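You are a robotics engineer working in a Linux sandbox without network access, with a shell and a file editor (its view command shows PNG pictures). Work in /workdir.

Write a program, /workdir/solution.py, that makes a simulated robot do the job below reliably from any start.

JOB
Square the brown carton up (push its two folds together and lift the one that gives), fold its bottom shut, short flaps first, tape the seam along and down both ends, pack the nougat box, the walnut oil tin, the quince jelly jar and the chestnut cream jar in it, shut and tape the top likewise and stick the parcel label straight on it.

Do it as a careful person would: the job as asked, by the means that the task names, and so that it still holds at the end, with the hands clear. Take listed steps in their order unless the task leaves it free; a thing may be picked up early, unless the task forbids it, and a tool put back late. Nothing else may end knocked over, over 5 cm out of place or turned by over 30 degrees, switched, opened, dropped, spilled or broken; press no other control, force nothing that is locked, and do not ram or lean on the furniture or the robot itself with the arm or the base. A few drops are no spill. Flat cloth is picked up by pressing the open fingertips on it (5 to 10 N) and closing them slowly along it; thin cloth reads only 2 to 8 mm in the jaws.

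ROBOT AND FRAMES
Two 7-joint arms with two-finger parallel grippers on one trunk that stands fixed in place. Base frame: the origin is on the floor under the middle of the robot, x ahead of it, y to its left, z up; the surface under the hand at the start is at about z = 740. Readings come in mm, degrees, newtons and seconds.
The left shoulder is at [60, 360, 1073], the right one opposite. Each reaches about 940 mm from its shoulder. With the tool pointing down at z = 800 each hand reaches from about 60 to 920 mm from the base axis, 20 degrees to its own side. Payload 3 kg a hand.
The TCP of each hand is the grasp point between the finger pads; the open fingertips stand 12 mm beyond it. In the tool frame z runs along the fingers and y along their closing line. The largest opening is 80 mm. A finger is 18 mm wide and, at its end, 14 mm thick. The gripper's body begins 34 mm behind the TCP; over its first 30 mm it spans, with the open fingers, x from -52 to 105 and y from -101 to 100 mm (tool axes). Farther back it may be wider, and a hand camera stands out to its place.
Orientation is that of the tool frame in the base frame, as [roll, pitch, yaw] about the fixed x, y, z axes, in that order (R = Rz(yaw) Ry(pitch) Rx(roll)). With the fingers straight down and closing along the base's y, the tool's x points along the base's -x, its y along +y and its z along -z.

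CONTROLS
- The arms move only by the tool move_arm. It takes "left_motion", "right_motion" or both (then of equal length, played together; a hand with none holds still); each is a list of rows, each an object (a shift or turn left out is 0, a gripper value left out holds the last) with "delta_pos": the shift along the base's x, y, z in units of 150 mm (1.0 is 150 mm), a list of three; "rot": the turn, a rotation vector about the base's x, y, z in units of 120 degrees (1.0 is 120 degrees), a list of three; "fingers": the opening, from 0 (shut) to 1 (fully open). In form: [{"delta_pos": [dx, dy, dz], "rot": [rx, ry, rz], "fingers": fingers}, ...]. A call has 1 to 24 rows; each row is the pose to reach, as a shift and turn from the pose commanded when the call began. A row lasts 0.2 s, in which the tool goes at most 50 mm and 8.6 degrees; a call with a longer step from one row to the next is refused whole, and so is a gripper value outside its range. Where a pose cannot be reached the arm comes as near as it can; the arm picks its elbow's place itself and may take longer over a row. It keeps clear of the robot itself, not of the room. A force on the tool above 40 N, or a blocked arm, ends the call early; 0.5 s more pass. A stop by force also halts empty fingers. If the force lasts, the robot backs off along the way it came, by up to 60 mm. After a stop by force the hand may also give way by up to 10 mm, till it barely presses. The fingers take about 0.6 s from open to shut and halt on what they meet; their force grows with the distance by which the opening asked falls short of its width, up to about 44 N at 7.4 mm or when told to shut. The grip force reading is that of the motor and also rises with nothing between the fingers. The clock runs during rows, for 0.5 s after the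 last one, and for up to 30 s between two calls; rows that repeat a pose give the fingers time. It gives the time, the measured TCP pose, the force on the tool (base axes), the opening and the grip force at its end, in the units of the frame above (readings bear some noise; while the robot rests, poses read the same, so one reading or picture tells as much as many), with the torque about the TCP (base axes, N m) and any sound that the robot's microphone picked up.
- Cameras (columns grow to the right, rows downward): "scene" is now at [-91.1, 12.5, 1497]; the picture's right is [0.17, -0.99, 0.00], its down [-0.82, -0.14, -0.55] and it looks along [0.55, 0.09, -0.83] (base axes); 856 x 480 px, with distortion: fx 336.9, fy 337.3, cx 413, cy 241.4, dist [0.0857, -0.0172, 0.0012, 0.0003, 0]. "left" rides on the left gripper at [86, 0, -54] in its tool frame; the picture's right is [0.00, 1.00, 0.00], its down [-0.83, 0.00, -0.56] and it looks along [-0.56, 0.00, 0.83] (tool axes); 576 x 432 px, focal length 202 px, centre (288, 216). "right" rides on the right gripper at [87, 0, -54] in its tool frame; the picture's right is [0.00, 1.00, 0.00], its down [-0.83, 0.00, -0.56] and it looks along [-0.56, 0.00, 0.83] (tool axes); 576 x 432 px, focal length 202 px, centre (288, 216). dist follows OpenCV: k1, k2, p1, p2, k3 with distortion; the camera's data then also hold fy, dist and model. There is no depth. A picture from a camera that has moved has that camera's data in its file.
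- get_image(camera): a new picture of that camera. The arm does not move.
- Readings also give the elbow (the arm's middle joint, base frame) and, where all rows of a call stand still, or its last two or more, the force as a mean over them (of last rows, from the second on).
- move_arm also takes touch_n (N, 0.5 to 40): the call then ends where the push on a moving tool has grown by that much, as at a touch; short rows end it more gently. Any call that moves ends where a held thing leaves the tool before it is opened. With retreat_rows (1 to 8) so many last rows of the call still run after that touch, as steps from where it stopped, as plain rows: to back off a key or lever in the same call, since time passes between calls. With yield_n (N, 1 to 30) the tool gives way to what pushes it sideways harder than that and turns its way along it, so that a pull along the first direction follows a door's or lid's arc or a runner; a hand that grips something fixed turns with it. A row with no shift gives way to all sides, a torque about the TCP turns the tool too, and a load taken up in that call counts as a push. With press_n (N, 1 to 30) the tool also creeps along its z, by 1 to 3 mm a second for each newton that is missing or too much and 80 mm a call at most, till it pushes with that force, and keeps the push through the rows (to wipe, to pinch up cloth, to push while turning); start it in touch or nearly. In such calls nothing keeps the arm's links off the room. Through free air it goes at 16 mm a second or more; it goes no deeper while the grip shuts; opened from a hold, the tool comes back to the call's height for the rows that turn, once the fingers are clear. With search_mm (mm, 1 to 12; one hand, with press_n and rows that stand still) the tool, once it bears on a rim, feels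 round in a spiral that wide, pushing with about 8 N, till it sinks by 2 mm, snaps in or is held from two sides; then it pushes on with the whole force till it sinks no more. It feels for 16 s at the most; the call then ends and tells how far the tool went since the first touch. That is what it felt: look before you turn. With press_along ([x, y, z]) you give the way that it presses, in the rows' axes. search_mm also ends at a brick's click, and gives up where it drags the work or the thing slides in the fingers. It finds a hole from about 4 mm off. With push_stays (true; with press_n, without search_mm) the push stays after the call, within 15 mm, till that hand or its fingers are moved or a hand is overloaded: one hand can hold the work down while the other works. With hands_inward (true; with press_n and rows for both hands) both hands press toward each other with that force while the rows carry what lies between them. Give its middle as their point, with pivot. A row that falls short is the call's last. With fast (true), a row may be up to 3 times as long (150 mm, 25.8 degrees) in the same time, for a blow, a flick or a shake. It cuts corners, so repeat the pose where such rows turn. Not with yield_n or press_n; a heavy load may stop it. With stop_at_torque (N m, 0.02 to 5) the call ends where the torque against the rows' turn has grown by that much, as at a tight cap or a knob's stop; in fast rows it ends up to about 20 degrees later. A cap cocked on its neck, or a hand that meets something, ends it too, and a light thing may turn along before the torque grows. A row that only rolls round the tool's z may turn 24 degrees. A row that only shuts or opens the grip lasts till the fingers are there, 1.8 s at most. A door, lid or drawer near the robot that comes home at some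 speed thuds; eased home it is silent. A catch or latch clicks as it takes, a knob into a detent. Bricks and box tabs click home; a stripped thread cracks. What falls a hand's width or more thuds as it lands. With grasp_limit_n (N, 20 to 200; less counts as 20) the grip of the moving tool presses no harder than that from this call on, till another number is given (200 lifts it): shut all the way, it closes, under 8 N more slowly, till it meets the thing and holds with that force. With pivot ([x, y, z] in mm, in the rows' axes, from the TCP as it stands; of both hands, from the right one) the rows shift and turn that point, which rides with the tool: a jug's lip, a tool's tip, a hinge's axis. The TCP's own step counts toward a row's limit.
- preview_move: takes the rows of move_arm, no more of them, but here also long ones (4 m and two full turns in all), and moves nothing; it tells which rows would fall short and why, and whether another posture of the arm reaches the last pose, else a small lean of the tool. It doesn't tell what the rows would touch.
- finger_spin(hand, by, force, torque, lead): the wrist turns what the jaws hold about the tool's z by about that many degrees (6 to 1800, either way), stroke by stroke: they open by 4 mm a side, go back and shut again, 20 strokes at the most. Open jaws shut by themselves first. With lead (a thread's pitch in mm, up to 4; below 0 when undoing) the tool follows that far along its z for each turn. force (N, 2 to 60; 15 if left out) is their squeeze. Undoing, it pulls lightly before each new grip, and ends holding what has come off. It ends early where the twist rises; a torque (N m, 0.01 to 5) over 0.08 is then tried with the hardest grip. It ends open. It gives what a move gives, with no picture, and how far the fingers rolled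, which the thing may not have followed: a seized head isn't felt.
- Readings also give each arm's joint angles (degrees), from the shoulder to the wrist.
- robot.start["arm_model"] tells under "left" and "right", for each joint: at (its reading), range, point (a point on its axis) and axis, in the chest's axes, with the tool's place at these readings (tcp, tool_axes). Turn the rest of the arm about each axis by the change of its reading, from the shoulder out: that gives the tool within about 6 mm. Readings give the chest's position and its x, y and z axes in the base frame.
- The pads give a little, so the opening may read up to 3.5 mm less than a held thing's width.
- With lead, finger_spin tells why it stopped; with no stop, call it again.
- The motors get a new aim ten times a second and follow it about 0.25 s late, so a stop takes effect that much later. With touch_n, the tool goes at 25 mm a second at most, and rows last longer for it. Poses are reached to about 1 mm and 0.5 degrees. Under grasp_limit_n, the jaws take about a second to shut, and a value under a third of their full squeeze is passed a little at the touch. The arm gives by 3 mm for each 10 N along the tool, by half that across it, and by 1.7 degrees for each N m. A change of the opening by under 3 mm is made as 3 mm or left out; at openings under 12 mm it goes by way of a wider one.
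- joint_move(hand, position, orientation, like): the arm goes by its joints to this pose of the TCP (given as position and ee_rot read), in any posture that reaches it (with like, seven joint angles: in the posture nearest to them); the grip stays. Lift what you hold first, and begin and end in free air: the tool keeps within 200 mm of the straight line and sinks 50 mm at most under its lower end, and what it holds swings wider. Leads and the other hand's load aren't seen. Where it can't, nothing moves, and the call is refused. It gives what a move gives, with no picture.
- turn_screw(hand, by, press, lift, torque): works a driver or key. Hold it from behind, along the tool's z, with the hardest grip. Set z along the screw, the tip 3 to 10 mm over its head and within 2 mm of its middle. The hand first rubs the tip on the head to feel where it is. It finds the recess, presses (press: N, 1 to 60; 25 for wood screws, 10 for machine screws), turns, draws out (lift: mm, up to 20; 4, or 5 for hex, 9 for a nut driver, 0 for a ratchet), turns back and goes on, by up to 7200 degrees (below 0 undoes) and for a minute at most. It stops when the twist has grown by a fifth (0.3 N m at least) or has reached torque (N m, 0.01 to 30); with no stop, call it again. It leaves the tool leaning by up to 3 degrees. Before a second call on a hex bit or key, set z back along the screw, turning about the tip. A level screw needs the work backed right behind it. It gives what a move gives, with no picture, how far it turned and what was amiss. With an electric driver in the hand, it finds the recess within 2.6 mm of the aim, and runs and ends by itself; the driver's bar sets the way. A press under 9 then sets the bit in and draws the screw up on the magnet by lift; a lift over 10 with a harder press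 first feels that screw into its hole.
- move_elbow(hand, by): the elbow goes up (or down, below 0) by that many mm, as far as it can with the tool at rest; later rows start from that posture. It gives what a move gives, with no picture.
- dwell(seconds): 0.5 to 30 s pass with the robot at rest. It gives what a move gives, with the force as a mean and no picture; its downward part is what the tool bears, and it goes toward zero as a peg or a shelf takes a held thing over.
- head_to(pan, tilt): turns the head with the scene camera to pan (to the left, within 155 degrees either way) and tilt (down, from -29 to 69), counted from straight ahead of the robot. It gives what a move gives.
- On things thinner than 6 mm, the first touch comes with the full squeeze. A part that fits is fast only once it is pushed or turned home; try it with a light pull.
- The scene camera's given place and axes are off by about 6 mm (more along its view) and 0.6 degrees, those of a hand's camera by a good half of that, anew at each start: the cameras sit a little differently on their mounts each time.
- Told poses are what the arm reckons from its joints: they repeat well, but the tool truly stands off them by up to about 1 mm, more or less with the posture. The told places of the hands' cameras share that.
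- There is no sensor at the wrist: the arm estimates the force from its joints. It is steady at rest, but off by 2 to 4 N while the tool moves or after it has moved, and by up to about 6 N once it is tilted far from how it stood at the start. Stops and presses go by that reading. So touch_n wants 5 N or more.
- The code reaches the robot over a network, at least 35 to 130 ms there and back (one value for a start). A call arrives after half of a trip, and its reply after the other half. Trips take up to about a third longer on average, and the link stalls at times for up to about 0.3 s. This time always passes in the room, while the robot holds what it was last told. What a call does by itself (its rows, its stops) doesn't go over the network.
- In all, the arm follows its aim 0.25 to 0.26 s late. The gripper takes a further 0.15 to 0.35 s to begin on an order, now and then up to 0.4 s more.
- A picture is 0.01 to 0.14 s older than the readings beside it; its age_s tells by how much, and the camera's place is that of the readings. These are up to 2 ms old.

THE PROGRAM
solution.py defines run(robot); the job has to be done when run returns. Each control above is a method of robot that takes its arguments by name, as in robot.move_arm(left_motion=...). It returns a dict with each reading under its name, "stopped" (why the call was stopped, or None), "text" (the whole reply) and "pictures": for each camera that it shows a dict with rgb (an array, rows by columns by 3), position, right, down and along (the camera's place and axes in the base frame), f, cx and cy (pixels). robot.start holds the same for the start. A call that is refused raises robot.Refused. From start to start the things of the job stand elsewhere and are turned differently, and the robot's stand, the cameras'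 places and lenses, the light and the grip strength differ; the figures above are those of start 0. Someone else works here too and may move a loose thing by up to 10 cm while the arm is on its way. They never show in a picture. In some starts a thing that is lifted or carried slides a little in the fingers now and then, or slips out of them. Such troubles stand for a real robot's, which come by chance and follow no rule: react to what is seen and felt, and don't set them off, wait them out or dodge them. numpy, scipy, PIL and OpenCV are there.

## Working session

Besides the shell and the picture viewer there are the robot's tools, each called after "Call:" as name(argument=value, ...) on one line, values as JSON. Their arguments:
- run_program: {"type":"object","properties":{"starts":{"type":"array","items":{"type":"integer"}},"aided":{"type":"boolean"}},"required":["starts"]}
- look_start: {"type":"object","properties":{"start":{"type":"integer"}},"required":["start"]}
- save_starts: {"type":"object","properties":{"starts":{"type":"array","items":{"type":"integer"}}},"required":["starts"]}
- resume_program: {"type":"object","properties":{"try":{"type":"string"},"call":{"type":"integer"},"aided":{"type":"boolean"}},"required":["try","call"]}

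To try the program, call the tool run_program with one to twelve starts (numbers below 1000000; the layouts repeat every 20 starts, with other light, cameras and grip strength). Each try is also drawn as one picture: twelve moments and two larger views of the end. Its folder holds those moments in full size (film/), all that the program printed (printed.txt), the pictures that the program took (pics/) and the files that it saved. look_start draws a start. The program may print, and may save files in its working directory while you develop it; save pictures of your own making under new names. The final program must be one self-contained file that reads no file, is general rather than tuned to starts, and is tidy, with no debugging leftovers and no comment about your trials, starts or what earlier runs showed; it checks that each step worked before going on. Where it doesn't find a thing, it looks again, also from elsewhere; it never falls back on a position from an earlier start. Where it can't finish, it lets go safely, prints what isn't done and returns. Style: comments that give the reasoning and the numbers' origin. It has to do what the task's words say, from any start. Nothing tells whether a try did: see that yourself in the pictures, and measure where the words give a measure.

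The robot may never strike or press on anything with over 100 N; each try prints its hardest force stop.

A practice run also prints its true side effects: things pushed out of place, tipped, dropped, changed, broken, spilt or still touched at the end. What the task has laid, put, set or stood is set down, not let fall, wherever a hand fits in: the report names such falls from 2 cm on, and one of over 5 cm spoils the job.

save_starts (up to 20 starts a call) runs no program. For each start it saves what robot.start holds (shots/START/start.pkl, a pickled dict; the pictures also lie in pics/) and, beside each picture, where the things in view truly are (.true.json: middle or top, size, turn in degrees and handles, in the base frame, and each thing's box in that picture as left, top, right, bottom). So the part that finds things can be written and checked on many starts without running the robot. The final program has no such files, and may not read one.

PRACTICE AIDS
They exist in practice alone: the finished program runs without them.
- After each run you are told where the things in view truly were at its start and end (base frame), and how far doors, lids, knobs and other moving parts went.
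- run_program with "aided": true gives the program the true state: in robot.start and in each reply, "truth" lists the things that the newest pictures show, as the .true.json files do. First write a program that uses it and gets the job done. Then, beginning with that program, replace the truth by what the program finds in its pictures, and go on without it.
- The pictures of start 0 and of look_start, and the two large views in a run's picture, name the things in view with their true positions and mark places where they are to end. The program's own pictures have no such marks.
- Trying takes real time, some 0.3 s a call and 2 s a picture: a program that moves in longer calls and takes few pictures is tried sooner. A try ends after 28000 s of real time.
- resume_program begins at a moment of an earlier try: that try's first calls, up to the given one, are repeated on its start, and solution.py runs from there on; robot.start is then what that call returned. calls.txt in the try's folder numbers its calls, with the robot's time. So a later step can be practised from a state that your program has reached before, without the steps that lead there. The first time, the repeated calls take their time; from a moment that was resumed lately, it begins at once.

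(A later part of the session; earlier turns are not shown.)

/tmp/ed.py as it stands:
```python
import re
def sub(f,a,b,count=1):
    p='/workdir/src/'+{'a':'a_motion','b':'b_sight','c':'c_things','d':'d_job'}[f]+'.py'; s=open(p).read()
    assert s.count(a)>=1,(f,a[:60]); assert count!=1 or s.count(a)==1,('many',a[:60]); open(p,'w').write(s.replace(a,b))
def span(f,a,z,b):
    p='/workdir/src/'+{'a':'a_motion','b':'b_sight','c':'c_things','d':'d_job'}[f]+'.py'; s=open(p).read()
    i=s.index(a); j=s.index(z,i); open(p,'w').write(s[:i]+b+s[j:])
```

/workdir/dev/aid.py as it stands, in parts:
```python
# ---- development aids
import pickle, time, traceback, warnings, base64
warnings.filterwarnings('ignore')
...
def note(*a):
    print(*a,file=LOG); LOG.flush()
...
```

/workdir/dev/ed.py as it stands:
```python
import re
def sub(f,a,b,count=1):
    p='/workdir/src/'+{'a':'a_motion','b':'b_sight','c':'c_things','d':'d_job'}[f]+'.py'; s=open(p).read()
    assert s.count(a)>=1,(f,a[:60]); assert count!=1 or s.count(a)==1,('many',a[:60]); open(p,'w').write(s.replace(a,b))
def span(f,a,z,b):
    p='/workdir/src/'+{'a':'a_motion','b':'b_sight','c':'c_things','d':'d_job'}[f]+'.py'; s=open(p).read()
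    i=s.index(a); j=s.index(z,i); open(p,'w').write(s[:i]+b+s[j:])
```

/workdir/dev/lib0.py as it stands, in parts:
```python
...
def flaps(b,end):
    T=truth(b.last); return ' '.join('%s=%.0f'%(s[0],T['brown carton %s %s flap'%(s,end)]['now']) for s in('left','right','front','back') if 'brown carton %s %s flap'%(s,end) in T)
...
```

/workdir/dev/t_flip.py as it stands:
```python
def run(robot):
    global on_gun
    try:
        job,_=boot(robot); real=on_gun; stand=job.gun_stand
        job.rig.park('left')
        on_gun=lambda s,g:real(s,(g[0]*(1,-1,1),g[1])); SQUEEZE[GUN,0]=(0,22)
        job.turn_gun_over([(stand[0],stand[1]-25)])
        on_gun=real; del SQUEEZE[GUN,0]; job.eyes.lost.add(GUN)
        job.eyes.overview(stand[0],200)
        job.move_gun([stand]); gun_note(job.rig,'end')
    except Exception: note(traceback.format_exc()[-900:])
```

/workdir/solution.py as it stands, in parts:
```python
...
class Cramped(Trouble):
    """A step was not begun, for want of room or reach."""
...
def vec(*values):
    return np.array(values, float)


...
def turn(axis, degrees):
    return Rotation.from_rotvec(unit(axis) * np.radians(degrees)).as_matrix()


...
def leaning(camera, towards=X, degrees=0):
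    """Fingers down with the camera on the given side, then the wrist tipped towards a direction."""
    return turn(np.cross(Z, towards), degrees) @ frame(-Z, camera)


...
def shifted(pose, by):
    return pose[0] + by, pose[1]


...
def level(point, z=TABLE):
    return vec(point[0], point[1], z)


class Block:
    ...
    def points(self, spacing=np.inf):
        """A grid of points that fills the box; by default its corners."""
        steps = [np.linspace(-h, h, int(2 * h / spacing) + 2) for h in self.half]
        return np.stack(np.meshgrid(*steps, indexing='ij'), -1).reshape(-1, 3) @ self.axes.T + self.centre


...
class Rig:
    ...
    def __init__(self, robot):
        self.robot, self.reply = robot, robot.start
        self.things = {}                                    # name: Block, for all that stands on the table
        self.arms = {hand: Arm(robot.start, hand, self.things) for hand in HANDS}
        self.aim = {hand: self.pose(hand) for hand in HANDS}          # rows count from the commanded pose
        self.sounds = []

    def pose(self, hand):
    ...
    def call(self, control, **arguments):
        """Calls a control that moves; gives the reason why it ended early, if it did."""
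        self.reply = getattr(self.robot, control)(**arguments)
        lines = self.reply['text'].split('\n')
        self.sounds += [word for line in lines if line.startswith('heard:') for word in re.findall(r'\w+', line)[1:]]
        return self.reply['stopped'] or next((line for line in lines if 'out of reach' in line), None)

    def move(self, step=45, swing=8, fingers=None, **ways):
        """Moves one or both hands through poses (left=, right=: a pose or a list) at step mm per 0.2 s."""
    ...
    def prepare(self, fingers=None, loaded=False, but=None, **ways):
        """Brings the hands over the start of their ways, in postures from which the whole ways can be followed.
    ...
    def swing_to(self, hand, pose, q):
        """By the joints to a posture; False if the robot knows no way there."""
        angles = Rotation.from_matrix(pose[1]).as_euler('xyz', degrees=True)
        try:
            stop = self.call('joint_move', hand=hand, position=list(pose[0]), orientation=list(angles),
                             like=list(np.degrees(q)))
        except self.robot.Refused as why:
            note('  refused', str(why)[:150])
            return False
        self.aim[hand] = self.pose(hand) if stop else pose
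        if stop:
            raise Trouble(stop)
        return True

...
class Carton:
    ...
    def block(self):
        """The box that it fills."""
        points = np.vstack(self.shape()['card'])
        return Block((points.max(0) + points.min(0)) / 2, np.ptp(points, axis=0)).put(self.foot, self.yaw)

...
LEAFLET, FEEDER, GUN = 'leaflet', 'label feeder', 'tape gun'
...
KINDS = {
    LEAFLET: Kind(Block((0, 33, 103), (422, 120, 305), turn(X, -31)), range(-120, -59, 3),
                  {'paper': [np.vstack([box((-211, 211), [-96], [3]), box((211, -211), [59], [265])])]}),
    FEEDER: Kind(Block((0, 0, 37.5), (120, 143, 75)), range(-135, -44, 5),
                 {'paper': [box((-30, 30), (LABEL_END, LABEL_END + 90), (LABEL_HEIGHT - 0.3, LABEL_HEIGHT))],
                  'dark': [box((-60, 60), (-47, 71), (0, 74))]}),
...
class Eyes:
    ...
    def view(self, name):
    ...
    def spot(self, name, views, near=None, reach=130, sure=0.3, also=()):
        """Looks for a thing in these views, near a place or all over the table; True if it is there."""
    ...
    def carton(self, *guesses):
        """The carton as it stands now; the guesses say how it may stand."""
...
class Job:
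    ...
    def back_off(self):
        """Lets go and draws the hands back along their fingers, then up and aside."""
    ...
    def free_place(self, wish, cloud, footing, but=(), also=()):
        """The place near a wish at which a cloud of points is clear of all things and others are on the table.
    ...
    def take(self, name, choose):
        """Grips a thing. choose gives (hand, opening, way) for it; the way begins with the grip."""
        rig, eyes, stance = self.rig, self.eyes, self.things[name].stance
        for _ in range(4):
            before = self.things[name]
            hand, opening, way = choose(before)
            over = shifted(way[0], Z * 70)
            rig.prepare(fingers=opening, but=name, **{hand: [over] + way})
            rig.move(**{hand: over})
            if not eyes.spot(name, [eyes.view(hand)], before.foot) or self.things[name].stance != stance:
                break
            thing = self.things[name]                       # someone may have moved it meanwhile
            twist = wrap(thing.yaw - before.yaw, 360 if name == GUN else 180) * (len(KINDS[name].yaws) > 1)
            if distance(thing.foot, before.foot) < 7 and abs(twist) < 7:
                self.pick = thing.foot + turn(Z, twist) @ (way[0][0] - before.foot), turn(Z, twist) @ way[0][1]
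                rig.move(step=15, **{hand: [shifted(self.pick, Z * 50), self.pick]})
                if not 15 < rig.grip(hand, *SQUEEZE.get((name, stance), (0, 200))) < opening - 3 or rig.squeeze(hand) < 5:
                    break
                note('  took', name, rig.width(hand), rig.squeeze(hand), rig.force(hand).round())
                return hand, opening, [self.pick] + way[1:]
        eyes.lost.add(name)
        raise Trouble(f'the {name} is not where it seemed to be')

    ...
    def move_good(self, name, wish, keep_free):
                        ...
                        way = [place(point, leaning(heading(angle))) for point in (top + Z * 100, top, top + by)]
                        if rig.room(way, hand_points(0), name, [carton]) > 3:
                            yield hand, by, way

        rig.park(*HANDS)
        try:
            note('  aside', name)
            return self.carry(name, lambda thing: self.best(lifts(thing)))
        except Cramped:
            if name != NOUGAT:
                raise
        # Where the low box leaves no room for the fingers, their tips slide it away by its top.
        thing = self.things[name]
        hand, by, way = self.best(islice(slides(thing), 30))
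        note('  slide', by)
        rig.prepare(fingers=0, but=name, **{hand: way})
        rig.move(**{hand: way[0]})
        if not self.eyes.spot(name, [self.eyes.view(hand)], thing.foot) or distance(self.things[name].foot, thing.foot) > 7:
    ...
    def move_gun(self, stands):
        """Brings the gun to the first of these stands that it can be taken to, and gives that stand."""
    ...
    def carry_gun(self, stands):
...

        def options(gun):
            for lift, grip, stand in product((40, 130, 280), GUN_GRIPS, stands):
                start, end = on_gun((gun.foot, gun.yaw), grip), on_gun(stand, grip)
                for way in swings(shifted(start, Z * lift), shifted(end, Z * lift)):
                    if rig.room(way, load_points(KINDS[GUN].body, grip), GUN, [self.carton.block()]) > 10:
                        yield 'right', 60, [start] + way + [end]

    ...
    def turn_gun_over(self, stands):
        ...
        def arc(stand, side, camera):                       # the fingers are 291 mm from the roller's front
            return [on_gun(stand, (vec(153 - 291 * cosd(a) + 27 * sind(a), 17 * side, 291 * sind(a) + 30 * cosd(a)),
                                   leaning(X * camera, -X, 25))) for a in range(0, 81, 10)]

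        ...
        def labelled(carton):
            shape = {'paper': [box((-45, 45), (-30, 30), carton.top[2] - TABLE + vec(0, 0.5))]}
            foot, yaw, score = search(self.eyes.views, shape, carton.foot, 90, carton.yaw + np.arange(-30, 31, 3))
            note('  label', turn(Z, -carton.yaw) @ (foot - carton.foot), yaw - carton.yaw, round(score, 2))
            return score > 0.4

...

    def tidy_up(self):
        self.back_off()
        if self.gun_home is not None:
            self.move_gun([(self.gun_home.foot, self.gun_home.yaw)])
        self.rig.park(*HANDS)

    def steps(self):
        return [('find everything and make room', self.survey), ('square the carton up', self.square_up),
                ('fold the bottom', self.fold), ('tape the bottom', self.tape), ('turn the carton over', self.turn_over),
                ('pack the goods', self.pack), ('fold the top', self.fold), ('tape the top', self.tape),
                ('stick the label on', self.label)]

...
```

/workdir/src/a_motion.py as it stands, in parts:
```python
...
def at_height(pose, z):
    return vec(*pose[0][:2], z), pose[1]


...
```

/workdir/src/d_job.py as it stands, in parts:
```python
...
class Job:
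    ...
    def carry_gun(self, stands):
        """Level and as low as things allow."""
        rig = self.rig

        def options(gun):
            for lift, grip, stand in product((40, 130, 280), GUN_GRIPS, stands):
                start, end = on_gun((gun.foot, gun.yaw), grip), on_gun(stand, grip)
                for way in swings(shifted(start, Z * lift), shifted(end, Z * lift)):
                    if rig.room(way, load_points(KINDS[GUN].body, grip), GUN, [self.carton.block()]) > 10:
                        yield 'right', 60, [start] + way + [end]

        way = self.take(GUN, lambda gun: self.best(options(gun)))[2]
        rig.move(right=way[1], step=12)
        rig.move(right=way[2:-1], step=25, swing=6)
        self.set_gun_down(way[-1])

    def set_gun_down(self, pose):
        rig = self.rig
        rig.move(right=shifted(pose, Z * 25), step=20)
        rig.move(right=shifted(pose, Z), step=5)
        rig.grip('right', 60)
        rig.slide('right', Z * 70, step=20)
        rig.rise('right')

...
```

Call:
resume_program(try="088_start27", call=75, aided=true)

```text
start 27: the program ran to its end; ended at 152 s after 11 calls; force stops 0; side effects: none; picture: runs/091_start27/film.png
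truly, at the start (base frame, mm): brown carton middle [421.0, -110.0, 742.0], turned -64.0 degrees; nougat box middle [330.0, 257.0, 757.0], turned 119.0 degrees; brown carton inside top [381.0, -130.0, 818.0], turned -64.0 degrees; walnut oil tin middle [427.0, 104.0, 773.0], turned -80.0 degrees; quince jelly jar middle [328.0, 80.0, 771.0], turned 30.0 degrees; chestnut cream jar middle [431.0, 268.0, 771.0], turned 85.0 degrees; parcel label middle [550.0, 133.0, 815.0], turned -82.0 degrees; brown carton back top flap middle [567.0, -207.0, 751.0], turned to 0.0 degrees (shut 90.0, open 0.0); brown carton back wall middle [487.0, -245.0, 751.0], turned to 178.0 degrees (shut 90.0, open 0.0); brown carton back bottom flap middle [407.0, -284.0, 751.0], turned to 0.0 degrees (shut 90.0, open 0.0); brown carton front top flap middle [501.0, -72.0, 742.0], turned to 0.0 degrees (shut 90.0, open 0.0); label feeder middle [587.0, 139.0, 777.0], turned -82.0 degrees; brown carton left top flap middle [483.0, -42.0, 748.0], turned to 0.0 degrees (shut 90.0, open 0.0); leaflet middle [792.0, -160.0, 873.0], turned -83.0 degrees; brown carton left wall middle [406.0, -79.0, 748.0], turned to 2.0 degrees (shut 90.0, open 0.0); brown carton front bottom flap middle [341.0, -149.0, 742.0], turned to 0.0 degrees (shut 90.0, open 0.0)
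truly, at the end (base frame, mm): brown carton middle [421.0, -110.0, 742.0], turned -64.0 degrees; nougat box middle [330.0, 257.0, 757.0], turned 119.0 degrees; brown carton inside top [381.0, -130.0, 818.0], turned -64.0 degrees; walnut oil tin middle [427.0, 104.0, 773.0], turned -80.0 degrees; quince jelly jar middle [328.0, 80.0, 771.0], turned 30.0 degrees; chestnut cream jar middle [431.0, 268.0, 771.0], turned 85.0 degrees; parcel label middle [550.0, 133.0, 815.0], turned -82.0 degrees; brown carton back bottom flap middle [407.0, -284.0, 751.0], turned to 0.0 degrees (shut 90.0, open 0.0)
truly, parts that move: brown carton back top flap turns from 90 (shut) to 0 (open) degrees: 0 at the start, 0 to 0 on the way, 0 at the end; brown carton back wall turns from 90 (shut) to 0 (open) degrees: 178 at the start, 178 to 178 on the way, 178 at the end; brown carton back bottom flap turns from 90 (shut) to 0 (open) degrees: 0 at the start, 0 to 0 on the way, 0 at the end; brown carton front top flap turns from 90 (shut) to 0 (open) degrees: 0 at the start, 0 to 0 on the way, 0 at the end; brown carton left top flap turns from 90 (shut) to 0 (open) degrees: 0 at the start, 0 to 0 on the way, 0 at the end; brown carton left wall turns from 90 (shut) to 0 (open) degrees: 2 at the start, 2 to 2 on the way, 2 at the end; brown carton front bottom flap turns from 90 (shut) to 0 (open) degrees: 0 at the start, 0 to 0 on the way, 0 at the end; brown carton left bottom flap turns from 90 (shut) to 0 (open) degrees: 0 at the start, 0 to 0 on the way, 0 at the end
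```

```bash
cd /workdir && grep -v "  plan\|check" runs/$(ls runs | tail -1)/log.txt | cut -c1-220
```

```text
  carton [ 454.5 -177.6  -64.6    2.     2.8   -7.5    0.6    0.4] 0.93 0.93 ERR [0.5 0.2] -0.6 -0.0 [ 2.8 -7.5  0.6  0.4]
  best 8 0
Traceback (most recent call last):
  File "solution.py", line 1997, in run
    job.turn_gun_over([(stand[0],stand[1]-25)])
    ~~~~~~~~~~~~~~~~~^^^^^^^^^^^^^^^^^^^^^^^^^^
  File "solution.py", line 1337, in turn_gun_over
    way = self.take(GUN, lambda gun: self.best(options(gun)))[2]
          ~~~~~~~~~^^^^^^^^^^^^^^^^^^^^^^^^^^^^^^^^^^^^^^^^^^
  File "solution.py", line 1095, in take
    hand, opening, way = choose(before)
                         ~~~~~~^^^^^^^^
  File "solution.py", line 1337, in <lambda>
    way = self.take(GUN, lambda gun: self.best(options(gun)))[2]
                                     ~~~~~~~~~^^^^^^^^^^^^^^
  File "solution.py", line 1074, in best
    raise Cramped('neither arm finds a way')
<run_path>.Cramped: neither arm finds a way
```

```bash
cd /workdir && cat > /tmp/e3.py <<'E'
exec(open('/workdir/dev/ed.py').read())
sub('d',"leaning(X * camera, -X, 25))) for a in range(0, 81, 10)]","leaning(X * camera, -X, a / 3))) for a in range(0, 81, 10)]")
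sub('d','''        def options(gun):
            for lift, camera, stand in product((30, 130), (1, -1), stands):
''','''        def places():
            yield from stands
            for yaw in (90, 0, 135, 45):                    # any free place will do for now
                cloud = KINDS[GUN].body.points(25) @ turn(Z, yaw).T
                foot = self.free_place(vec(520, stands[0][0][1]), cloud * 1.2, cloud, [GUN], [self.carton.block()])
                if foot is not None:
                    yield foot, yaw

        def options(gun):
            for lift, stand, camera in product((30, 130), places(), (1, -1)):
''')
E
python3 /tmp/e3.py; dev/rs 088_start27 1; cat dev/t_flip.py >> solution.py
```

```text
088_start27 call 75
```

Call:
resume_program(try="088_start27", call=75, aided=true)

```text
start 27: the program ran to its end; ended at 159 s after 15 calls; force stops 0; side effects: none; picture: runs/092_start27/film.png
truly, at the start (base frame, mm): brown carton middle [421.0, -110.0, 742.0], turned -64.0 degrees; nougat box middle [330.0, 257.0, 757.0], turned 119.0 degrees; brown carton inside top [381.0, -130.0, 818.0], turned -64.0 degrees; walnut oil tin middle [427.0, 104.0, 773.0], turned -80.0 degrees; quince jelly jar middle [328.0, 80.0, 771.0], turned 30.0 degrees; chestnut cream jar middle [431.0, 268.0, 771.0], turned 85.0 degrees; parcel label middle [550.0, 133.0, 815.0], turned -82.0 degrees; brown carton back top flap middle [567.0, -207.0, 751.0], turned to 0.0 degrees (shut 90.0, open 0.0); brown carton back wall middle [487.0, -245.0, 751.0], turned to 178.0 degrees (shut 90.0, open 0.0); brown carton back bottom flap middle [407.0, -284.0, 751.0], turned to 0.0 degrees (shut 90.0, open 0.0); brown carton front top flap middle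 [501.0, -72.0, 742.0], turned to 0.0 degrees (shut 90.0, open 0.0); label feeder middle [587.0, 139.0, 777.0], turned -82.0 degrees; brown carton left top flap middle [483.0, -42.0, 748.0], turned to 0.0 degrees (shut 90.0, open 0.0); leaflet middle [792.0, -160.0, 873.0], turned -83.0 degrees; brown carton left wall middle [406.0, -79.0, 748.0], turned to 2.0 degrees (shut 90.0, open 0.0); brown carton front bottom flap middle [341.0, -149.0, 742.0], turned to 0.0 degrees (shut 90.0, open 0.0)
truly, at the end (base frame, mm): brown carton middle [421.0, -110.0, 742.0], turned -64.0 degrees; nougat box middle [330.0, 257.0, 757.0], turned 119.0 degrees; brown carton inside top [381.0, -130.0, 818.0], turned -64.0 degrees; walnut oil tin middle [427.0, 104.0, 773.0], turned -80.0 degrees; quince jelly jar middle [328.0, 80.0, 771.0], turned 30.0 degrees; chestnut cream jar middle [431.0, 268.0, 771.0], turned 85.0 degrees; parcel label middle [550.0, 133.0, 815.0], turned -82.0 degrees; red tape gun middle [560.0, -751.0, 769.0], turned -165.0 degrees; stamps tin middle [865.0, -720.0, 763.0], turned -90.0 degrees; twine spool middle [885.0, -630.0, 765.0], turned -90.0 degrees
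truly, parts that move: brown carton back top flap turns from 90 (shut) to 0 (open) degrees: 0 at the start, 0 to 0 on the way, 0 at the end; brown carton back wall turns from 90 (shut) to 0 (open) degrees: 178 at the start, 178 to 178 on the way, 178 at the end; brown carton back bottom flap turns from 90 (shut) to 0 (open) degrees: 0 at the start, 0 to 0 on the way, 0 at the end; brown carton front top flap turns from 90 (shut) to 0 (open) degrees: 0 at the start, 0 to 0 on the way, 0 at the end; brown carton left top flap turns from 90 (shut) to 0 (open) degrees: 0 at the start, 0 to 0 on the way, 0 at the end; brown carton left wall turns from 90 (shut) to 0 (open) degrees: 2 at the start, 2 to 2 on the way, 2 at the end; brown carton front bottom flap turns from 90 (shut) to 0 (open) degrees: 0 at the start, 0 to 0 on the way, 0 at the end; brown carton left bottom flap turns from 90 (shut) to 0 (open) degrees: 0 at the start, 0 to 0 on the way, 0 at the end
```

```bash
cd /workdir && grep -v "  plan\|check" runs/$(ls runs | tail -1)/log.txt | cut -c1-220
```

```text
  carton [ 454.4 -177.4  -64.6    2.1    3.    -6.3   -0.6    0.4] 0.93 0.98 ERR [0.4 0.3] -0.6 0.1 [ 3.  -6.3 -0.6  0.4]
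  best 1 13
  spot tape gun [ 562.9 -750.2 -164.8] 0.28 0.97 ERR [2.9 0.8] 0.2
Traceback (most recent call last):
  File "solution.py", line 2005, in run
    job.turn_gun_over([(stand[0],stand[1]-25)])
    ~~~~~~~~~~~~~~~~~^^^^^^^^^^^^^^^^^^^^^^^^^^
  File "solution.py", line 1345, in turn_gun_over
    way = self.take(GUN, lambda gun: self.best(options(gun)))[2]
          ~~~~~~~~~^^^^^^^^^^^^^^^^^^^^^^^^^^^^^^^^^^^^^^^^^^
  File "solution.py", line 1111, in take
    raise Trouble(f'the {name} is not where it seemed to be')
<run_path>.Trouble: the tape gun is not where it seemed to be
```

```bash
cd /workdir && cat > /tmp/e3.py <<'E'
exec(open('/workdir/dev/ed.py').read())
span('d',"            over = shifted(way[0], Z * 70)\n","            thing = self.things[name]                       # someone",'''            rig.prepare(fingers=opening, but=name, **{hand: [shifted(way[0], Z * 70)] + way})
            if not any(seen_from(hand, shifted(way[0], Z * height)) for height in (70, 200)):
                break
''')
sub('d','''        rig, eyes, stance = self.rig, self.eyes, self.things[name].stance
''','''        rig, eyes, stance = self.rig, self.eyes, self.things[name].stance

        def seen_from(hand, pose):
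            rig.move(**{hand: pose})
            return eyes.spot(name, [eyes.view(hand)], self.things[name].foot) and self.things[name].stance == stance

''')
sub('d',"product((30, 130), places(), (1, -1))","product((30, 130), places(), (-1, 1))")
E
python3 /tmp/e3.py; dev/rs 088_start27 1; cat dev/t_flip.py >> solution.py
```

```text
088_start27 call 75
```

Call:
resume_program(try="088_start27", call=75, aided=true)

```text
start 27: the program ran to its end; ended at 162 s after 18 calls; force stops 0; side effects: none; picture: runs/093_start27/film.png
truly, at the start (base frame, mm): brown carton middle [421.0, -110.0, 742.0], turned -64.0 degrees; nougat box middle [330.0, 257.0, 757.0], turned 119.0 degrees; brown carton inside top [381.0, -130.0, 818.0], turned -64.0 degrees; walnut oil tin middle [427.0, 104.0, 773.0], turned -80.0 degrees; quince jelly jar middle [328.0, 80.0, 771.0], turned 30.0 degrees; chestnut cream jar middle [431.0, 268.0, 771.0], turned 85.0 degrees; parcel label middle [550.0, 133.0, 815.0], turned -82.0 degrees; brown carton back top flap middle [567.0, -207.0, 751.0], turned to 0.0 degrees (shut 90.0, open 0.0); brown carton back wall middle [487.0, -245.0, 751.0], turned to 178.0 degrees (shut 90.0, open 0.0); brown carton back bottom flap middle [407.0, -284.0, 751.0], turned to 0.0 degrees (shut 90.0, open 0.0); brown carton front top flap middle [501.0, -72.0, 742.0], turned to 0.0 degrees (shut 90.0, open 0.0); label feeder middle [587.0, 139.0, 777.0], turned -82.0 degrees; brown carton left top flap middle [483.0, -42.0, 748.0], turned to 0.0 degrees (shut 90.0, open 0.0); leaflet middle [792.0, -160.0, 873.0], turned -83.0 degrees; brown carton left wall middle [406.0, -79.0, 748.0], turned to 2.0 degrees (shut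 90.0, open 0.0); brown carton front bottom flap middle [341.0, -149.0, 742.0], turned to 0.0 degrees (shut 90.0, open 0.0)
truly, at the end (base frame, mm): brown carton middle [421.0, -110.0, 742.0], turned -64.0 degrees; nougat box middle [330.0, 257.0, 757.0], turned 119.0 degrees; brown carton inside top [381.0, -130.0, 818.0], turned -64.0 degrees; walnut oil tin middle [427.0, 104.0, 773.0], turned -80.0 degrees; quince jelly jar middle [328.0, 80.0, 771.0], turned 30.0 degrees; chestnut cream jar middle [431.0, 268.0, 771.0], turned 85.0 degrees; parcel label middle [550.0, 133.0, 815.0], turned -82.0 degrees; red tape gun middle [560.0, -751.0, 769.0], turned -165.0 degrees; stamps tin middle [865.0, -720.0, 763.0], turned -90.0 degrees; twine spool middle [885.0, -630.0, 765.0], turned -90.0 degrees
truly, parts that move: brown carton back top flap turns from 90 (shut) to 0 (open) degrees: 0 at the start, 0 to 0 on the way, 0 at the end; brown carton back wall turns from 90 (shut) to 0 (open) degrees: 178 at the start, 178 to 178 on the way, 178 at the end; brown carton back bottom flap turns from 90 (shut) to 0 (open) degrees: 0 at the start, 0 to 0 on the way, 0 at the end; brown carton front top flap turns from 90 (shut) to 0 (open) degrees: 0 at the start, 0 to 0 on the way, 0 at the end; brown carton left top flap turns from 90 (shut) to 0 (open) degrees: 0 at the start, 0 to 0 on the way, 0 at the end; brown carton left wall turns from 90 (shut) to 0 (open) degrees: 2 at the start, 2 to 2 on the way, 2 at the end; brown carton front bottom flap turns from 90 (shut) to 0 (open) degrees: 0 at the start, 0 to 0 on the way, 0 at the end; brown carton left bottom flap turns from 90 (shut) to 0 (open) degrees: 0 at the start, 0 to 0 on the way, 0 at the end
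```

```bash
cd /workdir && grep -v "  plan\|check" runs/$(ls runs | tail -1)/log.txt | cut -c1-220
```

```text
  carton [ 454.2 -178.   -64.6    2.     2.6   -6.2   -1.     1.3] 0.93 0.97 ERR [ 0.2 -0.2] -0.6 -0.0 [ 2.6 -6.2 -1.   1.3]
  best 3 13
  spot tape gun [ 562.9 -750.3 -164.8] 0.28 0.96 ERR [2.9 0.7] 0.2
  spot tape gun [ 582.  -745.2 -164.8] 0.3 0.53 ERR [22.   5.8] 0.2
Traceback (most recent call last):
  File "solution.py", line 2008, in run
    job.turn_gun_over([(stand[0],stand[1]-25)])
    ~~~~~~~~~~~~~~~~~^^^^^^^^^^^^^^^^^^^^^^^^^^
  File "solution.py", line 1348, in turn_gun_over
    way = self.take(GUN, lambda gun: self.best(options(gun)))[2]
          ~~~~~~~~~^^^^^^^^^^^^^^^^^^^^^^^^^^^^^^^^^^^^^^^^^^
  File "solution.py", line 1114, in take
    raise Trouble(f'the {name} is not where it seemed to be')
<run_path>.Trouble: the tape gun is not where it seemed to be
```

```bash
cd /workdir && cat > /tmp/e3.py <<'E'
exec(open('/workdir/dev/ed.py').read())
span('d',"            rig.prepare(fingers=opening, but=name, **{hand: [shifted(way[0], Z * 70)] + way})","            thing = self.things[name]                       # someone",'''            over = shifted(way[0], Z * 70 + (before.foot - level(way[0][0])) * (stance > 0))
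            rig.prepare(fingers=opening, but=name, **{hand: [over] + way})
            if not any(seen_from(hand, shifted(over, Z * up)) for up in (0, 130)):
                break
''')
E
python3 /tmp/e3.py; dev/rs 088_start27 1; sed -i 's/        job.rig.park(.left.)/        job.rig.park("left"); job.things[GUN].stance=1; job.eyes.spot=lambda *a,**k:True/; s/on_gun=real; del SQUEEZE\[GUN,0\];/on_gun=real; del SQUEEZE[GUN,0]; del job.eyes.spot;/' dev/t_flip.py; cat dev/t_flip.py >> solution.py
```

```text
088_start27 call 75
```

Call:
resume_program(try="088_start27", call=75, aided=true)

```text
start 27: the program ran to its end; ended at 286 s after 73 calls; force stops 0; side effects: none; picture: runs/094_start27/film.png
truly, at the start (base frame, mm): brown carton middle [421.0, -110.0, 742.0], turned -64.0 degrees; nougat box middle [330.0, 257.0, 757.0], turned 119.0 degrees; brown carton inside top [381.0, -130.0, 818.0], turned -64.0 degrees; walnut oil tin middle [427.0, 104.0, 773.0], turned -80.0 degrees; quince jelly jar middle [328.0, 80.0, 771.0], turned 30.0 degrees; chestnut cream jar middle [431.0, 268.0, 771.0], turned 85.0 degrees; parcel label middle [550.0, 133.0, 815.0], turned -82.0 degrees; brown carton back top flap middle [567.0, -207.0, 751.0], turned to 0.0 degrees (shut 90.0, open 0.0); brown carton back wall middle [487.0, -245.0, 751.0], turned to 178.0 degrees (shut 90.0, open 0.0); brown carton back bottom flap middle [407.0, -284.0, 751.0], turned to 0.0 degrees (shut 90.0, open 0.0); brown carton front top flap middle [501.0, -72.0, 742.0], turned to 0.0 degrees (shut 90.0, open 0.0); label feeder middle [587.0, 139.0, 777.0], turned -82.0 degrees; brown carton left top flap middle [483.0, -42.0, 748.0], turned to 0.0 degrees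 (shut 90.0, open 0.0); leaflet middle [792.0, -160.0, 873.0], turned -83.0 degrees; brown carton left wall middle [406.0, -79.0, 748.0], turned to 2.0 degrees (shut 90.0, open 0.0); brown carton front bottom flap middle [341.0, -149.0, 742.0], turned to 0.0 degrees (shut 90.0, open 0.0)
truly, at the end (base frame, mm): brown carton middle [421.0, -110.0, 742.0], turned -64.0 degrees; nougat box middle [330.0, 257.0, 757.0], turned 119.0 degrees; brown carton inside top [381.0, -130.0, 818.0], turned -64.0 degrees; walnut oil tin middle [427.0, 104.0, 773.0], turned -80.0 degrees; quince jelly jar middle [328.0, 80.0, 771.0], turned 30.0 degrees; chestnut cream jar middle [431.0, 268.0, 771.0], turned 85.0 degrees; parcel label middle [550.0, 133.0, 815.0], turned -82.0 degrees; red tape gun middle [545.0, -752.0, 769.0], turned -165.0 degrees; stamps tin middle [865.0, -720.0, 763.0], turned -90.0 degrees; twine spool middle [885.0, -630.0, 765.0], turned -90.0 degrees
truly, parts that move: brown carton back top flap turns from 90 (shut) to 0 (open) degrees: 0 at the start, 0 to 0 on the way, 0 at the end; brown carton back wall turns from 90 (shut) to 0 (open) degrees: 178 at the start, 178 to 178 on the way, 178 at the end; brown carton back bottom flap turns from 90 (shut) to 0 (open) degrees: 0 at the start, 0 to 0 on the way, 0 at the end; brown carton front top flap turns from 90 (shut) to 0 (open) degrees: 0 at the start, 0 to 0 on the way, 0 at the end; brown carton left top flap turns from 90 (shut) to 0 (open) degrees: 0 at the start, 0 to 0 on the way, 0 at the end; brown carton left wall turns from 90 (shut) to 0 (open) degrees: 2 at the start, 2 to 2 on the way, 2 at the end; brown carton front bottom flap turns from 90 (shut) to 0 (open) degrees: 0 at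 the start, 0 to 0 on the way, 0 at the end; brown carton left bottom flap turns from 90 (shut) to 0 (open) degrees: 0 at the start, 0 to 0 on the way, 0 at the end
```

```bash
cd /workdir && grep -v "  plan\|check" runs/$(ls runs | tail -1)/log.txt | cut -c1-220
```

```text
  carton [ 454.1 -178.   -64.6    2.     3.    -6.8   -0.3    0.9] 0.93 0.96 ERR [ 0.1 -0.2] -0.6 0.0 [ 3.  -6.8 -0.3  0.9]
  best 3 13
  took tape gun 22.0 21.8 [-1.  1.  1.]
    gun hanging #96 [368.0, -715.0, 929.0] 169.0 115 [778.0, 1081.0] [ 430.2 -743.4 1061.8] [-2. -0. -2.] 22.0
    gun laid #98 [540.0, -746.0, 790.0] 170.0 170 [735.0, 845.0] [ 684.  -789.7  820.1] [-2.  0.  0.] 22.0
    gun down #103 [548.0, -748.0, 767.0] 170.0 176 [727.0, 808.0] [ 631.3 -749.3 1130. ] [-0. -0. -0.] 60.0
  spot tape gun [ 552.4 -741.5  149.4] 0.3 0.23 ERR [4.4 6.5] -20.6 0
  spot tape gun [ 538.9 -748.5  168.9] 0.47 0.47 ERR [-9.1 -0.5] -1.1 1
  best 1 14
  spot tape gun [ 550.9 -823.2 -144.8] 0.22 0.05 ERR [  2.9 -75.2] 45.2 0
  spot tape gun [ 490.3 -744.8 -186. ] 0.21 0.18 ERR [-57.7   3.2] 4.0 1
  spot tape gun [ 622.8 -821.    80.2] 0.27 0.13 ERR [ 74.8 -73. ] -89.8 0
  spot tape gun [ 547.9 -747.2  169.9] 0.4 1.0 ERR [-0.1  0.8] -0.1 1
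  best 1 15
  spot tape gun [ 571.6 -844.2  -26.4] 0.2 0.04 ERR [ 23.6 -96.2] -16.4 0
  spot tape gun [ 499.5 -738.3  170.9] 0.24 0.4 ERR [-48.5   9.7] 0.9 1
  spot tape gun [ 612.5 -753.2  -35.2] 0.27 0.05 ERR [64.5 -5.2] -25.2 0
  spot tape gun [ 546.7 -747.4  170.4] 0.42 0.89 ERR [-1.3  0.6] 0.4 1
  took tape gun 22.0 22.0 [-2. -0.  2.]
    gun hanging #137 [366.0, -802.0, 932.0] -165.0 66 [779.0, 1084.0] [ 431.1 -766.1 1061.8] [-0.  0. -2.] 22.0
    gun laid #139 [539.0, -755.0, 797.0] -166.0 11 [738.0, 855.0] [ 680.6 -700.8  820.1] [-2. -0.  1.] 22.0
    gun down #144 [545.0, -752.0, 769.0] -165.0 0 [740.0, 798.0] [ 668.9 -687.4 1130. ] [-1. -1. -1.] 60.0
  spot tape gun [ 547.6 -750.9 -165.3] 0.72 0.94 ERR [2.6 1.1] -0.3 0
  spot tape gun [ 519.9 -721.9 -165.3] 0.57 0.74 ERR [-25.1  30.1] -0.3 1
    gun end #148 [545.0, -752.0, 769.0] -165.0 0 [740.0, 798.0] [ 668.9 -687.8 1129.8] [-2. -1.  0.] 60.0
```

```bash
cd /workdir && cat > /tmp/e3.py <<'E'
exec(open('/workdir/dev/ed.py').read())
sub('a','''        self.reply = getattr(self.robot, control)(**arguments)
''','''        try:
            self.reply = getattr(self.robot, control)(**arguments)
        except self.robot.Refused as why:
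            note('  refused', str(why)[:150])
            raise Cramped(str(why)) from why
''')
sub('a','''        except self.robot.Refused as why:
            note('  refused', str(why)[:150])
            return False''','''        except Cramped:
            return False''')
sub('a','''        lines = self.reply['text'].split('\\n')
        self.sounds += [word for line in lines if line.startswith('heard:') for word in re.findall(r'\\w+', line)[1:]]
        return self.reply['stopped'] or next((line for line in lines if 'out of reach' in line), None)''','''        lines = self.reply['text'].split('\\n')
        return self.reply['stopped'] or next((line for line in lines if 'out of reach' in line), None)''')
sub('a',"        self.sounds = []\n","")
sub('a',"import re\nfrom collections",'''"""Makes up a carton, packs it, tapes it shut and labels it.

The flat carton is dragged to a free place, squared up and stood on its top flaps. Its bottom, now uppermost, is
folded and taped; it is turned over, packed, folded and taped again, and labelled. After each action the cameras
look at the carton anew, and the next action is chosen from what they see, so a failed one is simply repeated.
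Lengths are in mm and angles in degrees, in the robot's base frame unless said otherwise.
"""
from collections''')
span('d',"    def tidy_up(self):","    def steps(self):",'''    def tidy_up(self):
        """Lets go of everything, returns the gun to where it lay, and clears the hands."""
        self.back_off()
        try:
            if self.gun_home:
                self.move_gun([(self.gun_home.foot, self.gun_home.yaw)])
        except Trouble as trouble:
            print(f'Not done: put the tape gun back ({trouble}).')
        self.back_off()

''')
E
python3 /tmp/e3.py; cat > src/e_run.py <<'E'


def run(robot):
    job = Job(robot)
    steps = job.steps()
    try:
        while steps:
            steps[0][1]()
            del steps[0]
    except Trouble as trouble:
        print(f'Stopped: {trouble}. Not done: ' + '; '.join(what for what, _ in steps) + '.')
    finally:
        job.tidy_up()
E
cat > dev/final <<'E'
#!/usr/bin/env python3
# builds the clean solution.py
import glob,re,os
os.chdir('/workdir')
s=''.join(open(f).read() for f in sorted(glob.glob('src/[a-e]_*.py')))
s=re.sub(r'(?m)^ *(note|tr|gun_truth|good_truth|label_truth|gun_note)\(.*\n','',s)
open('solution.py','w').write(s); compile(s,'solution.py','exec')
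print(len(s.split('\n')),'lines; long:',[i+1 for i,l in enumerate(s.split('\n')) if len(l)>120])
E
chmod +x dev/final; sed -i 's/^import pickle, time/import re, pickle, time/' dev/aid.py; dev/final; python3 -m pyflakes solution.py 2>&1 | head; dev/dd 1 3 | cut -c1-700; dev/rs
```

```text
1874 lines; long: [766, 1106, 1139, 1207, 1234, 1410, 1465, 1543, 1551, 1564, 1579, 1858]
python3.13: No module named pyflakes
1 (103s): station [ 380 -260.]; aside walnut oil tin; aside chestnut cream jar; gun [ 350 -760.] -165; roll:best4=4; tape 1:11; tape at [ 380 -120.] -60; lay_ 3:10; stow:best0=0; aside nougat box; move_good:best0=0; slide [ 11 -142.]; tape 24:10; tape at [ 380 -100.] -60; gun [ 350 -750.] 170; lay_ 2:9; lay_ 2:10; stic 5:15; option 4; TROUBLE gun right out of reach in [('move', 312), ('rise', 358), ('set_gun_down', 1
3 (70s): station [ 500 -280.]; gun [ 510 -780.] -165; tape 1:14; tape at [ 500 -170.] -60; lay_ 1:14; stic 5:20; option 4; gun [ 577 -506.] 1
```

```bash
cd /workdir && cat > /tmp/e3.py <<'E'
exec(open('/workdir/dev/ed.py').read())
sub('d',"yield 'right', 60, [start] + way + [end]\n","yield 'right', 60, [start] + way + [end, at_height(end, 1000)]\n")
sub('d','''        rig.move(right=way[2:-1], step=25, swing=6)
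        self.set_gun_down(way[-1])''','''        rig.move(right=way[2:4], step=25, swing=6)
        self.set_gun_down(way[4])''')
E
python3 /tmp/e3.py; dev/dd 1 | cut -c300-700; dev/rs
```

```text
2:9; lay_ 2:10; stic 5:15; option 4; gun [ 401 -617.] 13
```

Call:
run_program(starts=[20,23,25,34,22,32,35,21,24,26,30,31], aided=true)

```text
start 20: the program ran to its end; ended at 2004 s after 1100 calls; force stops 0; side effects: none; picture: runs/095_start20/film.png
truly, at the start (base frame, mm): brown carton middle [420.0, -57.0, 742.0], turned -92.0 degrees; nougat box middle [260.0, 105.0, 757.0], turned -107.0 degrees; brown carton inside top [376.0, -56.0, 818.0], turned -92.0 degrees; walnut oil tin middle [510.0, 254.0, 773.0], turned -23.0 degrees; quince jelly jar middle [346.0, 102.0, 771.0], turned 167.0 degrees; chestnut cream jar middle [334.0, 205.0, 771.0], turned 157.0 degrees; parcel label middle [468.0, 135.0, 815.0], turned -79.0 degrees; leaflet middle [712.0, -142.0, 873.0], turned -91.0 degrees; brown carton back top flap middle [504.0, -210.0, 751.0], turned to 0.0 degrees (shut 90.0, open 0.0); label feeder middle [506.0, 142.0, 777.0], turned -79.0 degrees; brown carton front top flap middle [509.0, -60.0, 742.0], turned to 0.0 degrees (shut 90.0, open 0.0); brown carton left top flap middle [506.0, -25.0, 748.0], turned to 0.0 degrees (shut 90.0, open 0.0); brown carton back wall middle [416.0, -207.0, 751.0], turned to 178.0 degrees (shut 90.0, open 0.0); brown carton left wall middle [421.0, -22.0, 748.0], turned to 2.0 degrees (shut 90.0, open 0.0); red tape gun middle [402.0, -414.0, 769.0], turned 13.0 degrees; brown carton back bottom flap middle [327.0, -204.0, 751.0], turned to 0.0 degrees (shut 90.0, open 0.0)
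truly, at the end (base frame, mm): brown carton middle [489.0, -136.0, 792.0], turned -55.0 degrees; parcel label middle [394.0, -195.0, 845.0], turned -146.0 degrees; red tape gun middle [402.0, -413.0, 769.0], turned 13.0 degrees
truly, parts that move: brown carton back top flap turns from 90 (shut) to 0 (open) degrees: 0 at the start, -81.6 to 90 on the way, 89.9 at the end; brown carton front top flap turns from 90 (shut) to 0 (open) degrees: 0 at the start, -95.5 to 90.1 on the way, 89.9 at the end; brown carton left top flap turns from 90 (shut) to 0 (open) degrees: 0 at the start, -16.1 to 110 on the way, 89.7 at the end; brown carton back wall turns from 90 (shut) to 0 (open) degrees: 178 at the start, 48.1 to 178 on the way, 90.2 at the end; brown carton left wall turns from 90 (shut) to 0 (open) degrees: 2 at the start, 2 to 131.9 on the way, 89.8 at the end; brown carton back bottom flap turns from 90 (shut) to 0 (open) degrees: 0 at the start, -1.9 to 90.1 on the way, 89.9 at the end; brown carton right wall turns from 90 (shut) to 0 (open) degrees: 2 at the start, 2 to 131.9 on the way, 89.8 at the end; brown carton front bottom flap turns from 90 (shut) to 0 (open) degrees: 0 at the start, -1.5 to 89.9 on the way, 89.9 at the end

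start 23: the program ran to its end; ended at 2007 s after 1070 calls; force stops 0; side effects: none; picture: runs/095_start23/film.png
truly, at the start (base frame, mm): brown carton middle [559.0, -110.0, 742.0], turned -111.0 degrees; nougat box middle [510.0, 194.0, 757.0], turned 128.0 degrees; brown carton inside top [518.0, -94.0, 818.0], turned -111.0 degrees; walnut oil tin middle [547.0, 72.0, 773.0], turned -87.0 degrees; quince jelly jar middle [422.0, 58.0, 771.0], turned -117.0 degrees; chestnut cream jar middle [396.0, 141.0, 771.0], turned -4.0 degrees; parcel label middle [637.0, 147.0, 815.0], turned -115.0 degrees; brown carton back top flap middle [587.0, -282.0, 751.0], turned to 0.0 degrees (shut 90.0, open 0.0); brown carton back wall middle [504.0, -250.0, 751.0], turned to 178.0 degrees (shut 90.0, open 0.0); brown carton front top flap middle [642.0, -143.0, 742.0], turned to 0.0 degrees (shut 90.0, open 0.0); brown carton left top flap middle [651.0, -108.0, 748.0], turned to 0.0 degrees (shut 90.0, open 0.0); brown carton left wall middle [572.0, -77.0, 748.0], turned to 2.0 degrees (shut 90.0, open 0.0); label feeder middle [672.0, 131.0, 777.0], turned -115.0 degrees; brown carton back bottom flap middle [422.0, -217.0, 751.0], turned to 0.0 degrees (shut 90.0, open 0.0); red tape gun middle [581.0, -508.0, 769.0], turned 2.0 degrees; brown carton front bottom flap middle [477.0, -78.0, 742.0], turned to 0.0 degrees (shut 90.0, open 0.0)
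truly, at the end (base frame, mm): brown carton middle [536.0, -139.0, 792.0], turned -55.0 degrees; parcel label middle [443.0, -201.0, 845.0], turned -146.0 degrees; red tape gun middle [582.0, -508.0, 769.0], turned 2.0 degrees
truly, parts that move: brown carton back top flap turns from 90 (shut) to 0 (open) degrees: 0 at the start, -93.8 to 90.1 on the way, 89.9 at the end; brown carton back wall turns from 90 (shut) to 0 (open) degrees: 178 at the start, 47.3 to 178 on the way, 90.3 at the end; brown carton front top flap turns from 90 (shut) to 0 (open) degrees: 0 at the start, -99.5 to 90 on the way, 89.8 at the end; brown carton left top flap turns from 90 (shut) to 0 (open) degrees: 0 at the start, -15.3 to 110.2 on the way, 89.7 at the end; brown carton left wall turns from 90 (shut) to 0 (open) degrees: 2 at the start, 2 to 132.7 on the way, 89.7 at the end; brown carton back bottom flap turns from 90 (shut) to 0 (open) degrees: 0 at the start, -2 to 90 on the way, 89.9 at the end; brown carton front bottom flap turns from 90 (shut) to 0 (open) degrees: 0 at the start, -1.3 to 90 on the way, 90 at the end; brown carton left bottom flap turns from 90 (shut) to 0 (open) degrees: 0 at the start, 0 to 110 on the way, 89.7 at the end

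start 25: the program ran to its end; ended at 1202 s after 637 calls; force stops 2, the hardest at 45 N; side effects: pc carton front top is still touched; picture: runs/095_start25/film.png
truly, at the start (base frame, mm): brown carton middle [389.0, -236.0, 742.0], turned -78.0 degrees; nougat box middle [380.0, 33.0, 757.0], turned 178.0 degrees; brown carton inside top [345.0, -246.0, 818.0], turned -78.0 degrees; walnut oil tin middle [429.0, -63.0, 773.0], turned 1.0 degrees; quince jelly jar middle [284.0, 11.0, 771.0], turned -72.0 degrees; chestnut cream jar middle [342.0, 148.0, 771.0], turned 40.0 degrees; parcel label middle [542.0, 18.0, 815.0], turned -68.0 degrees; label feeder middle [577.0, 32.0, 777.0], turned -68.0 degrees; brown carton back wall middle [420.0, -383.0, 751.0], turned to 178.0 degrees (shut 90.0, open 0.0); brown carton back top flap middle [506.0, -365.0, 751.0], turned to 0.0 degrees (shut 90.0, open 0.0); red tape gun middle [427.0, -587.0, 769.0], turned 25.0 degrees; brown carton back bottom flap middle [333.0, -401.0, 751.0], turned to 0.0 degrees (shut 90.0, open 0.0); leaflet middle [717.0, -340.0, 873.0], turned -93.0 degrees; brown carton left top flap middle [464.0, -184.0, 748.0], turned to 0.0 degrees (shut 90.0, open 0.0); brown carton left wall middle [381.0, -202.0, 748.0], turned to 2.0 degrees (shut 90.0, open 0.0); brown carton front top flap middle [475.0, -218.0, 742.0], turned to 0.0 degrees (shut 90.0, open 0.0)
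truly, at the end (base frame, mm): brown carton middle [315.0, -456.0, 792.0], turned 121.0 degrees; nougat box middle [380.0, 33.0, 757.0], turned 178.0 degrees; brown carton inside top [380.0, -416.0, 748.0], turned 121.0 degrees; walnut oil tin middle [288.0, -82.0, 773.0], turned 1.0 degrees; quince jelly jar middle [284.0, 11.0, 771.0], turned -72.0 degrees; chestnut cream jar middle [342.0, 148.0, 771.0], turned 40.0 degrees; parcel label middle [542.0, 18.0, 815.0], turned -68.0 degrees; brown carton front top flap middle [302.0, -464.0, 878.0], turned to -23.2 degrees (shut 90.0, open 0.0); brown carton right top flap middle [332.0, -337.0, 873.0], turned to 29.3 degrees (shut 90.0, open 0.0); brown carton right wall middle [322.0, -320.0, 793.0], turned to 89.9 degrees (shut 90.0, open 0.0); brown carton right bottom flap middle [342.0, -353.0, 746.0], turned to 89.7 degrees (shut 90.0, open 0.0); brown carton front bottom flap middle [347.0, -436.0, 742.0], turned to 89.9 degrees (shut 90.0, open 0.0); brown carton back wall middle [446.0, -376.0, 793.0], turned to 90.1 degrees (shut 90.0, open 0.0); brown carton back top flap middle [469.0, -362.0, 870.0], turned to -46.3 degrees (shut 90.0, open 0.0); brown carton back bottom flap middle [413.0, -396.0, 742.0], turned to 89.9 degrees (shut 90.0, open 0.0); brown carton left top flap middle [442.0, -518.0, 877.0], turned to -10.5 degrees (shut 90.0, open 0.0)
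truly, parts that move: brown carton back wall turns from 90 (shut) to 0 (open) degrees: 178 at the start, 47.6 to 178 on the way, 90.1 at the end; brown carton back top flap turns from 90 (shut) to 0 (open) degrees: 0 at the start, -94.4 to 2.6 on the way, -46.3 at the end; brown carton back bottom flap turns from 90 (shut) to 0 (open) degrees: 0 at the start, -2.5 to 90.3 on the way, 89.9 at the end; brown carton left top flap turns from 90 (shut) to 0 (open) degrees: 0 at the start, -25 to 9 on the way, -10.5 at the end; brown carton left wall turns from 90 (shut) to 0 (open) degrees: 2 at the start, 2 to 132.4 on the way, 89.9 at the end; brown carton front top flap turns from 90 (shut) to 0 (open) degrees: 0 at the start, -41.4 to 6.5 on the way, -23.2 at the end; brown carton front bottom flap turns from 90 (shut) to 0 (open) degrees: 0 at the start, -1 to 90.1 on the way, 89.9 at the end; brown carton left bottom flap turns from 90 (shut) to 0 (open) degrees: 0 at the start, 0 to 105.5 on the way, 89.7 at the end
While trying to bend the long flaps: stopped in row 21 (left hand): the force on the tool passed its limit at 45 N (the readings are from after the stop); the commanded pose is now the measured one
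While trying to bend the long flaps: stopped in row 22 (left hand): the force on the tool passed its limit at 41 N (the readings are from after the stop); the commanded pose is now the measured one

start 34: the program ran to its end; ended at 1418 s after 865 calls; force stops 0; side effects: none; picture: runs/095_start34/film.png
truly, at the start (base frame, mm): brown carton middle [385.0, -175.0, 742.0], turned -90.0 degrees; nougat box middle [349.0, 55.0, 757.0], turned 97.0 degrees; brown carton inside top [340.0, -175.0, 818.0], turned -90.0 degrees; walnut oil tin middle [287.0, 76.0, 773.0], turned 100.0 degrees; quince jelly jar middle [496.0, 162.0, 771.0], turned -3.0 degrees; chestnut cream jar middle [259.0, 161.0, 771.0], turned 148.0 degrees; parcel label middle [493.0, 60.0, 815.0], turned -90.0 degrees; leaflet middle [734.0, -250.0, 873.0], turned -90.0 degrees; brown carton back top flap middle [474.0, -325.0, 751.0], turned to 0.0 degrees (shut 90.0, open 0.0); brown carton front top flap middle [474.0, -175.0, 742.0], turned to 0.0 degrees (shut 90.0, open 0.0); label feeder middle [531.0, 60.0, 777.0], turned -90.0 degrees; brown carton left top flap middle [470.0, -140.0, 748.0], turned to 0.0 degrees (shut 90.0, open 0.0); brown carton back wall middle [385.0, -325.0, 751.0], turned to 178.0 degrees (shut 90.0, open 0.0); brown carton left wall middle [385.0, -140.0, 748.0], turned to 2.0 degrees (shut 90.0, open 0.0); brown carton back bottom flap middle [296.0, -325.0, 751.0], turned to 0.0 degrees (shut 90.0, open 0.0); brown carton front bottom flap middle [296.0, -175.0, 742.0], turned to 0.0 degrees (shut 90.0, open 0.0)
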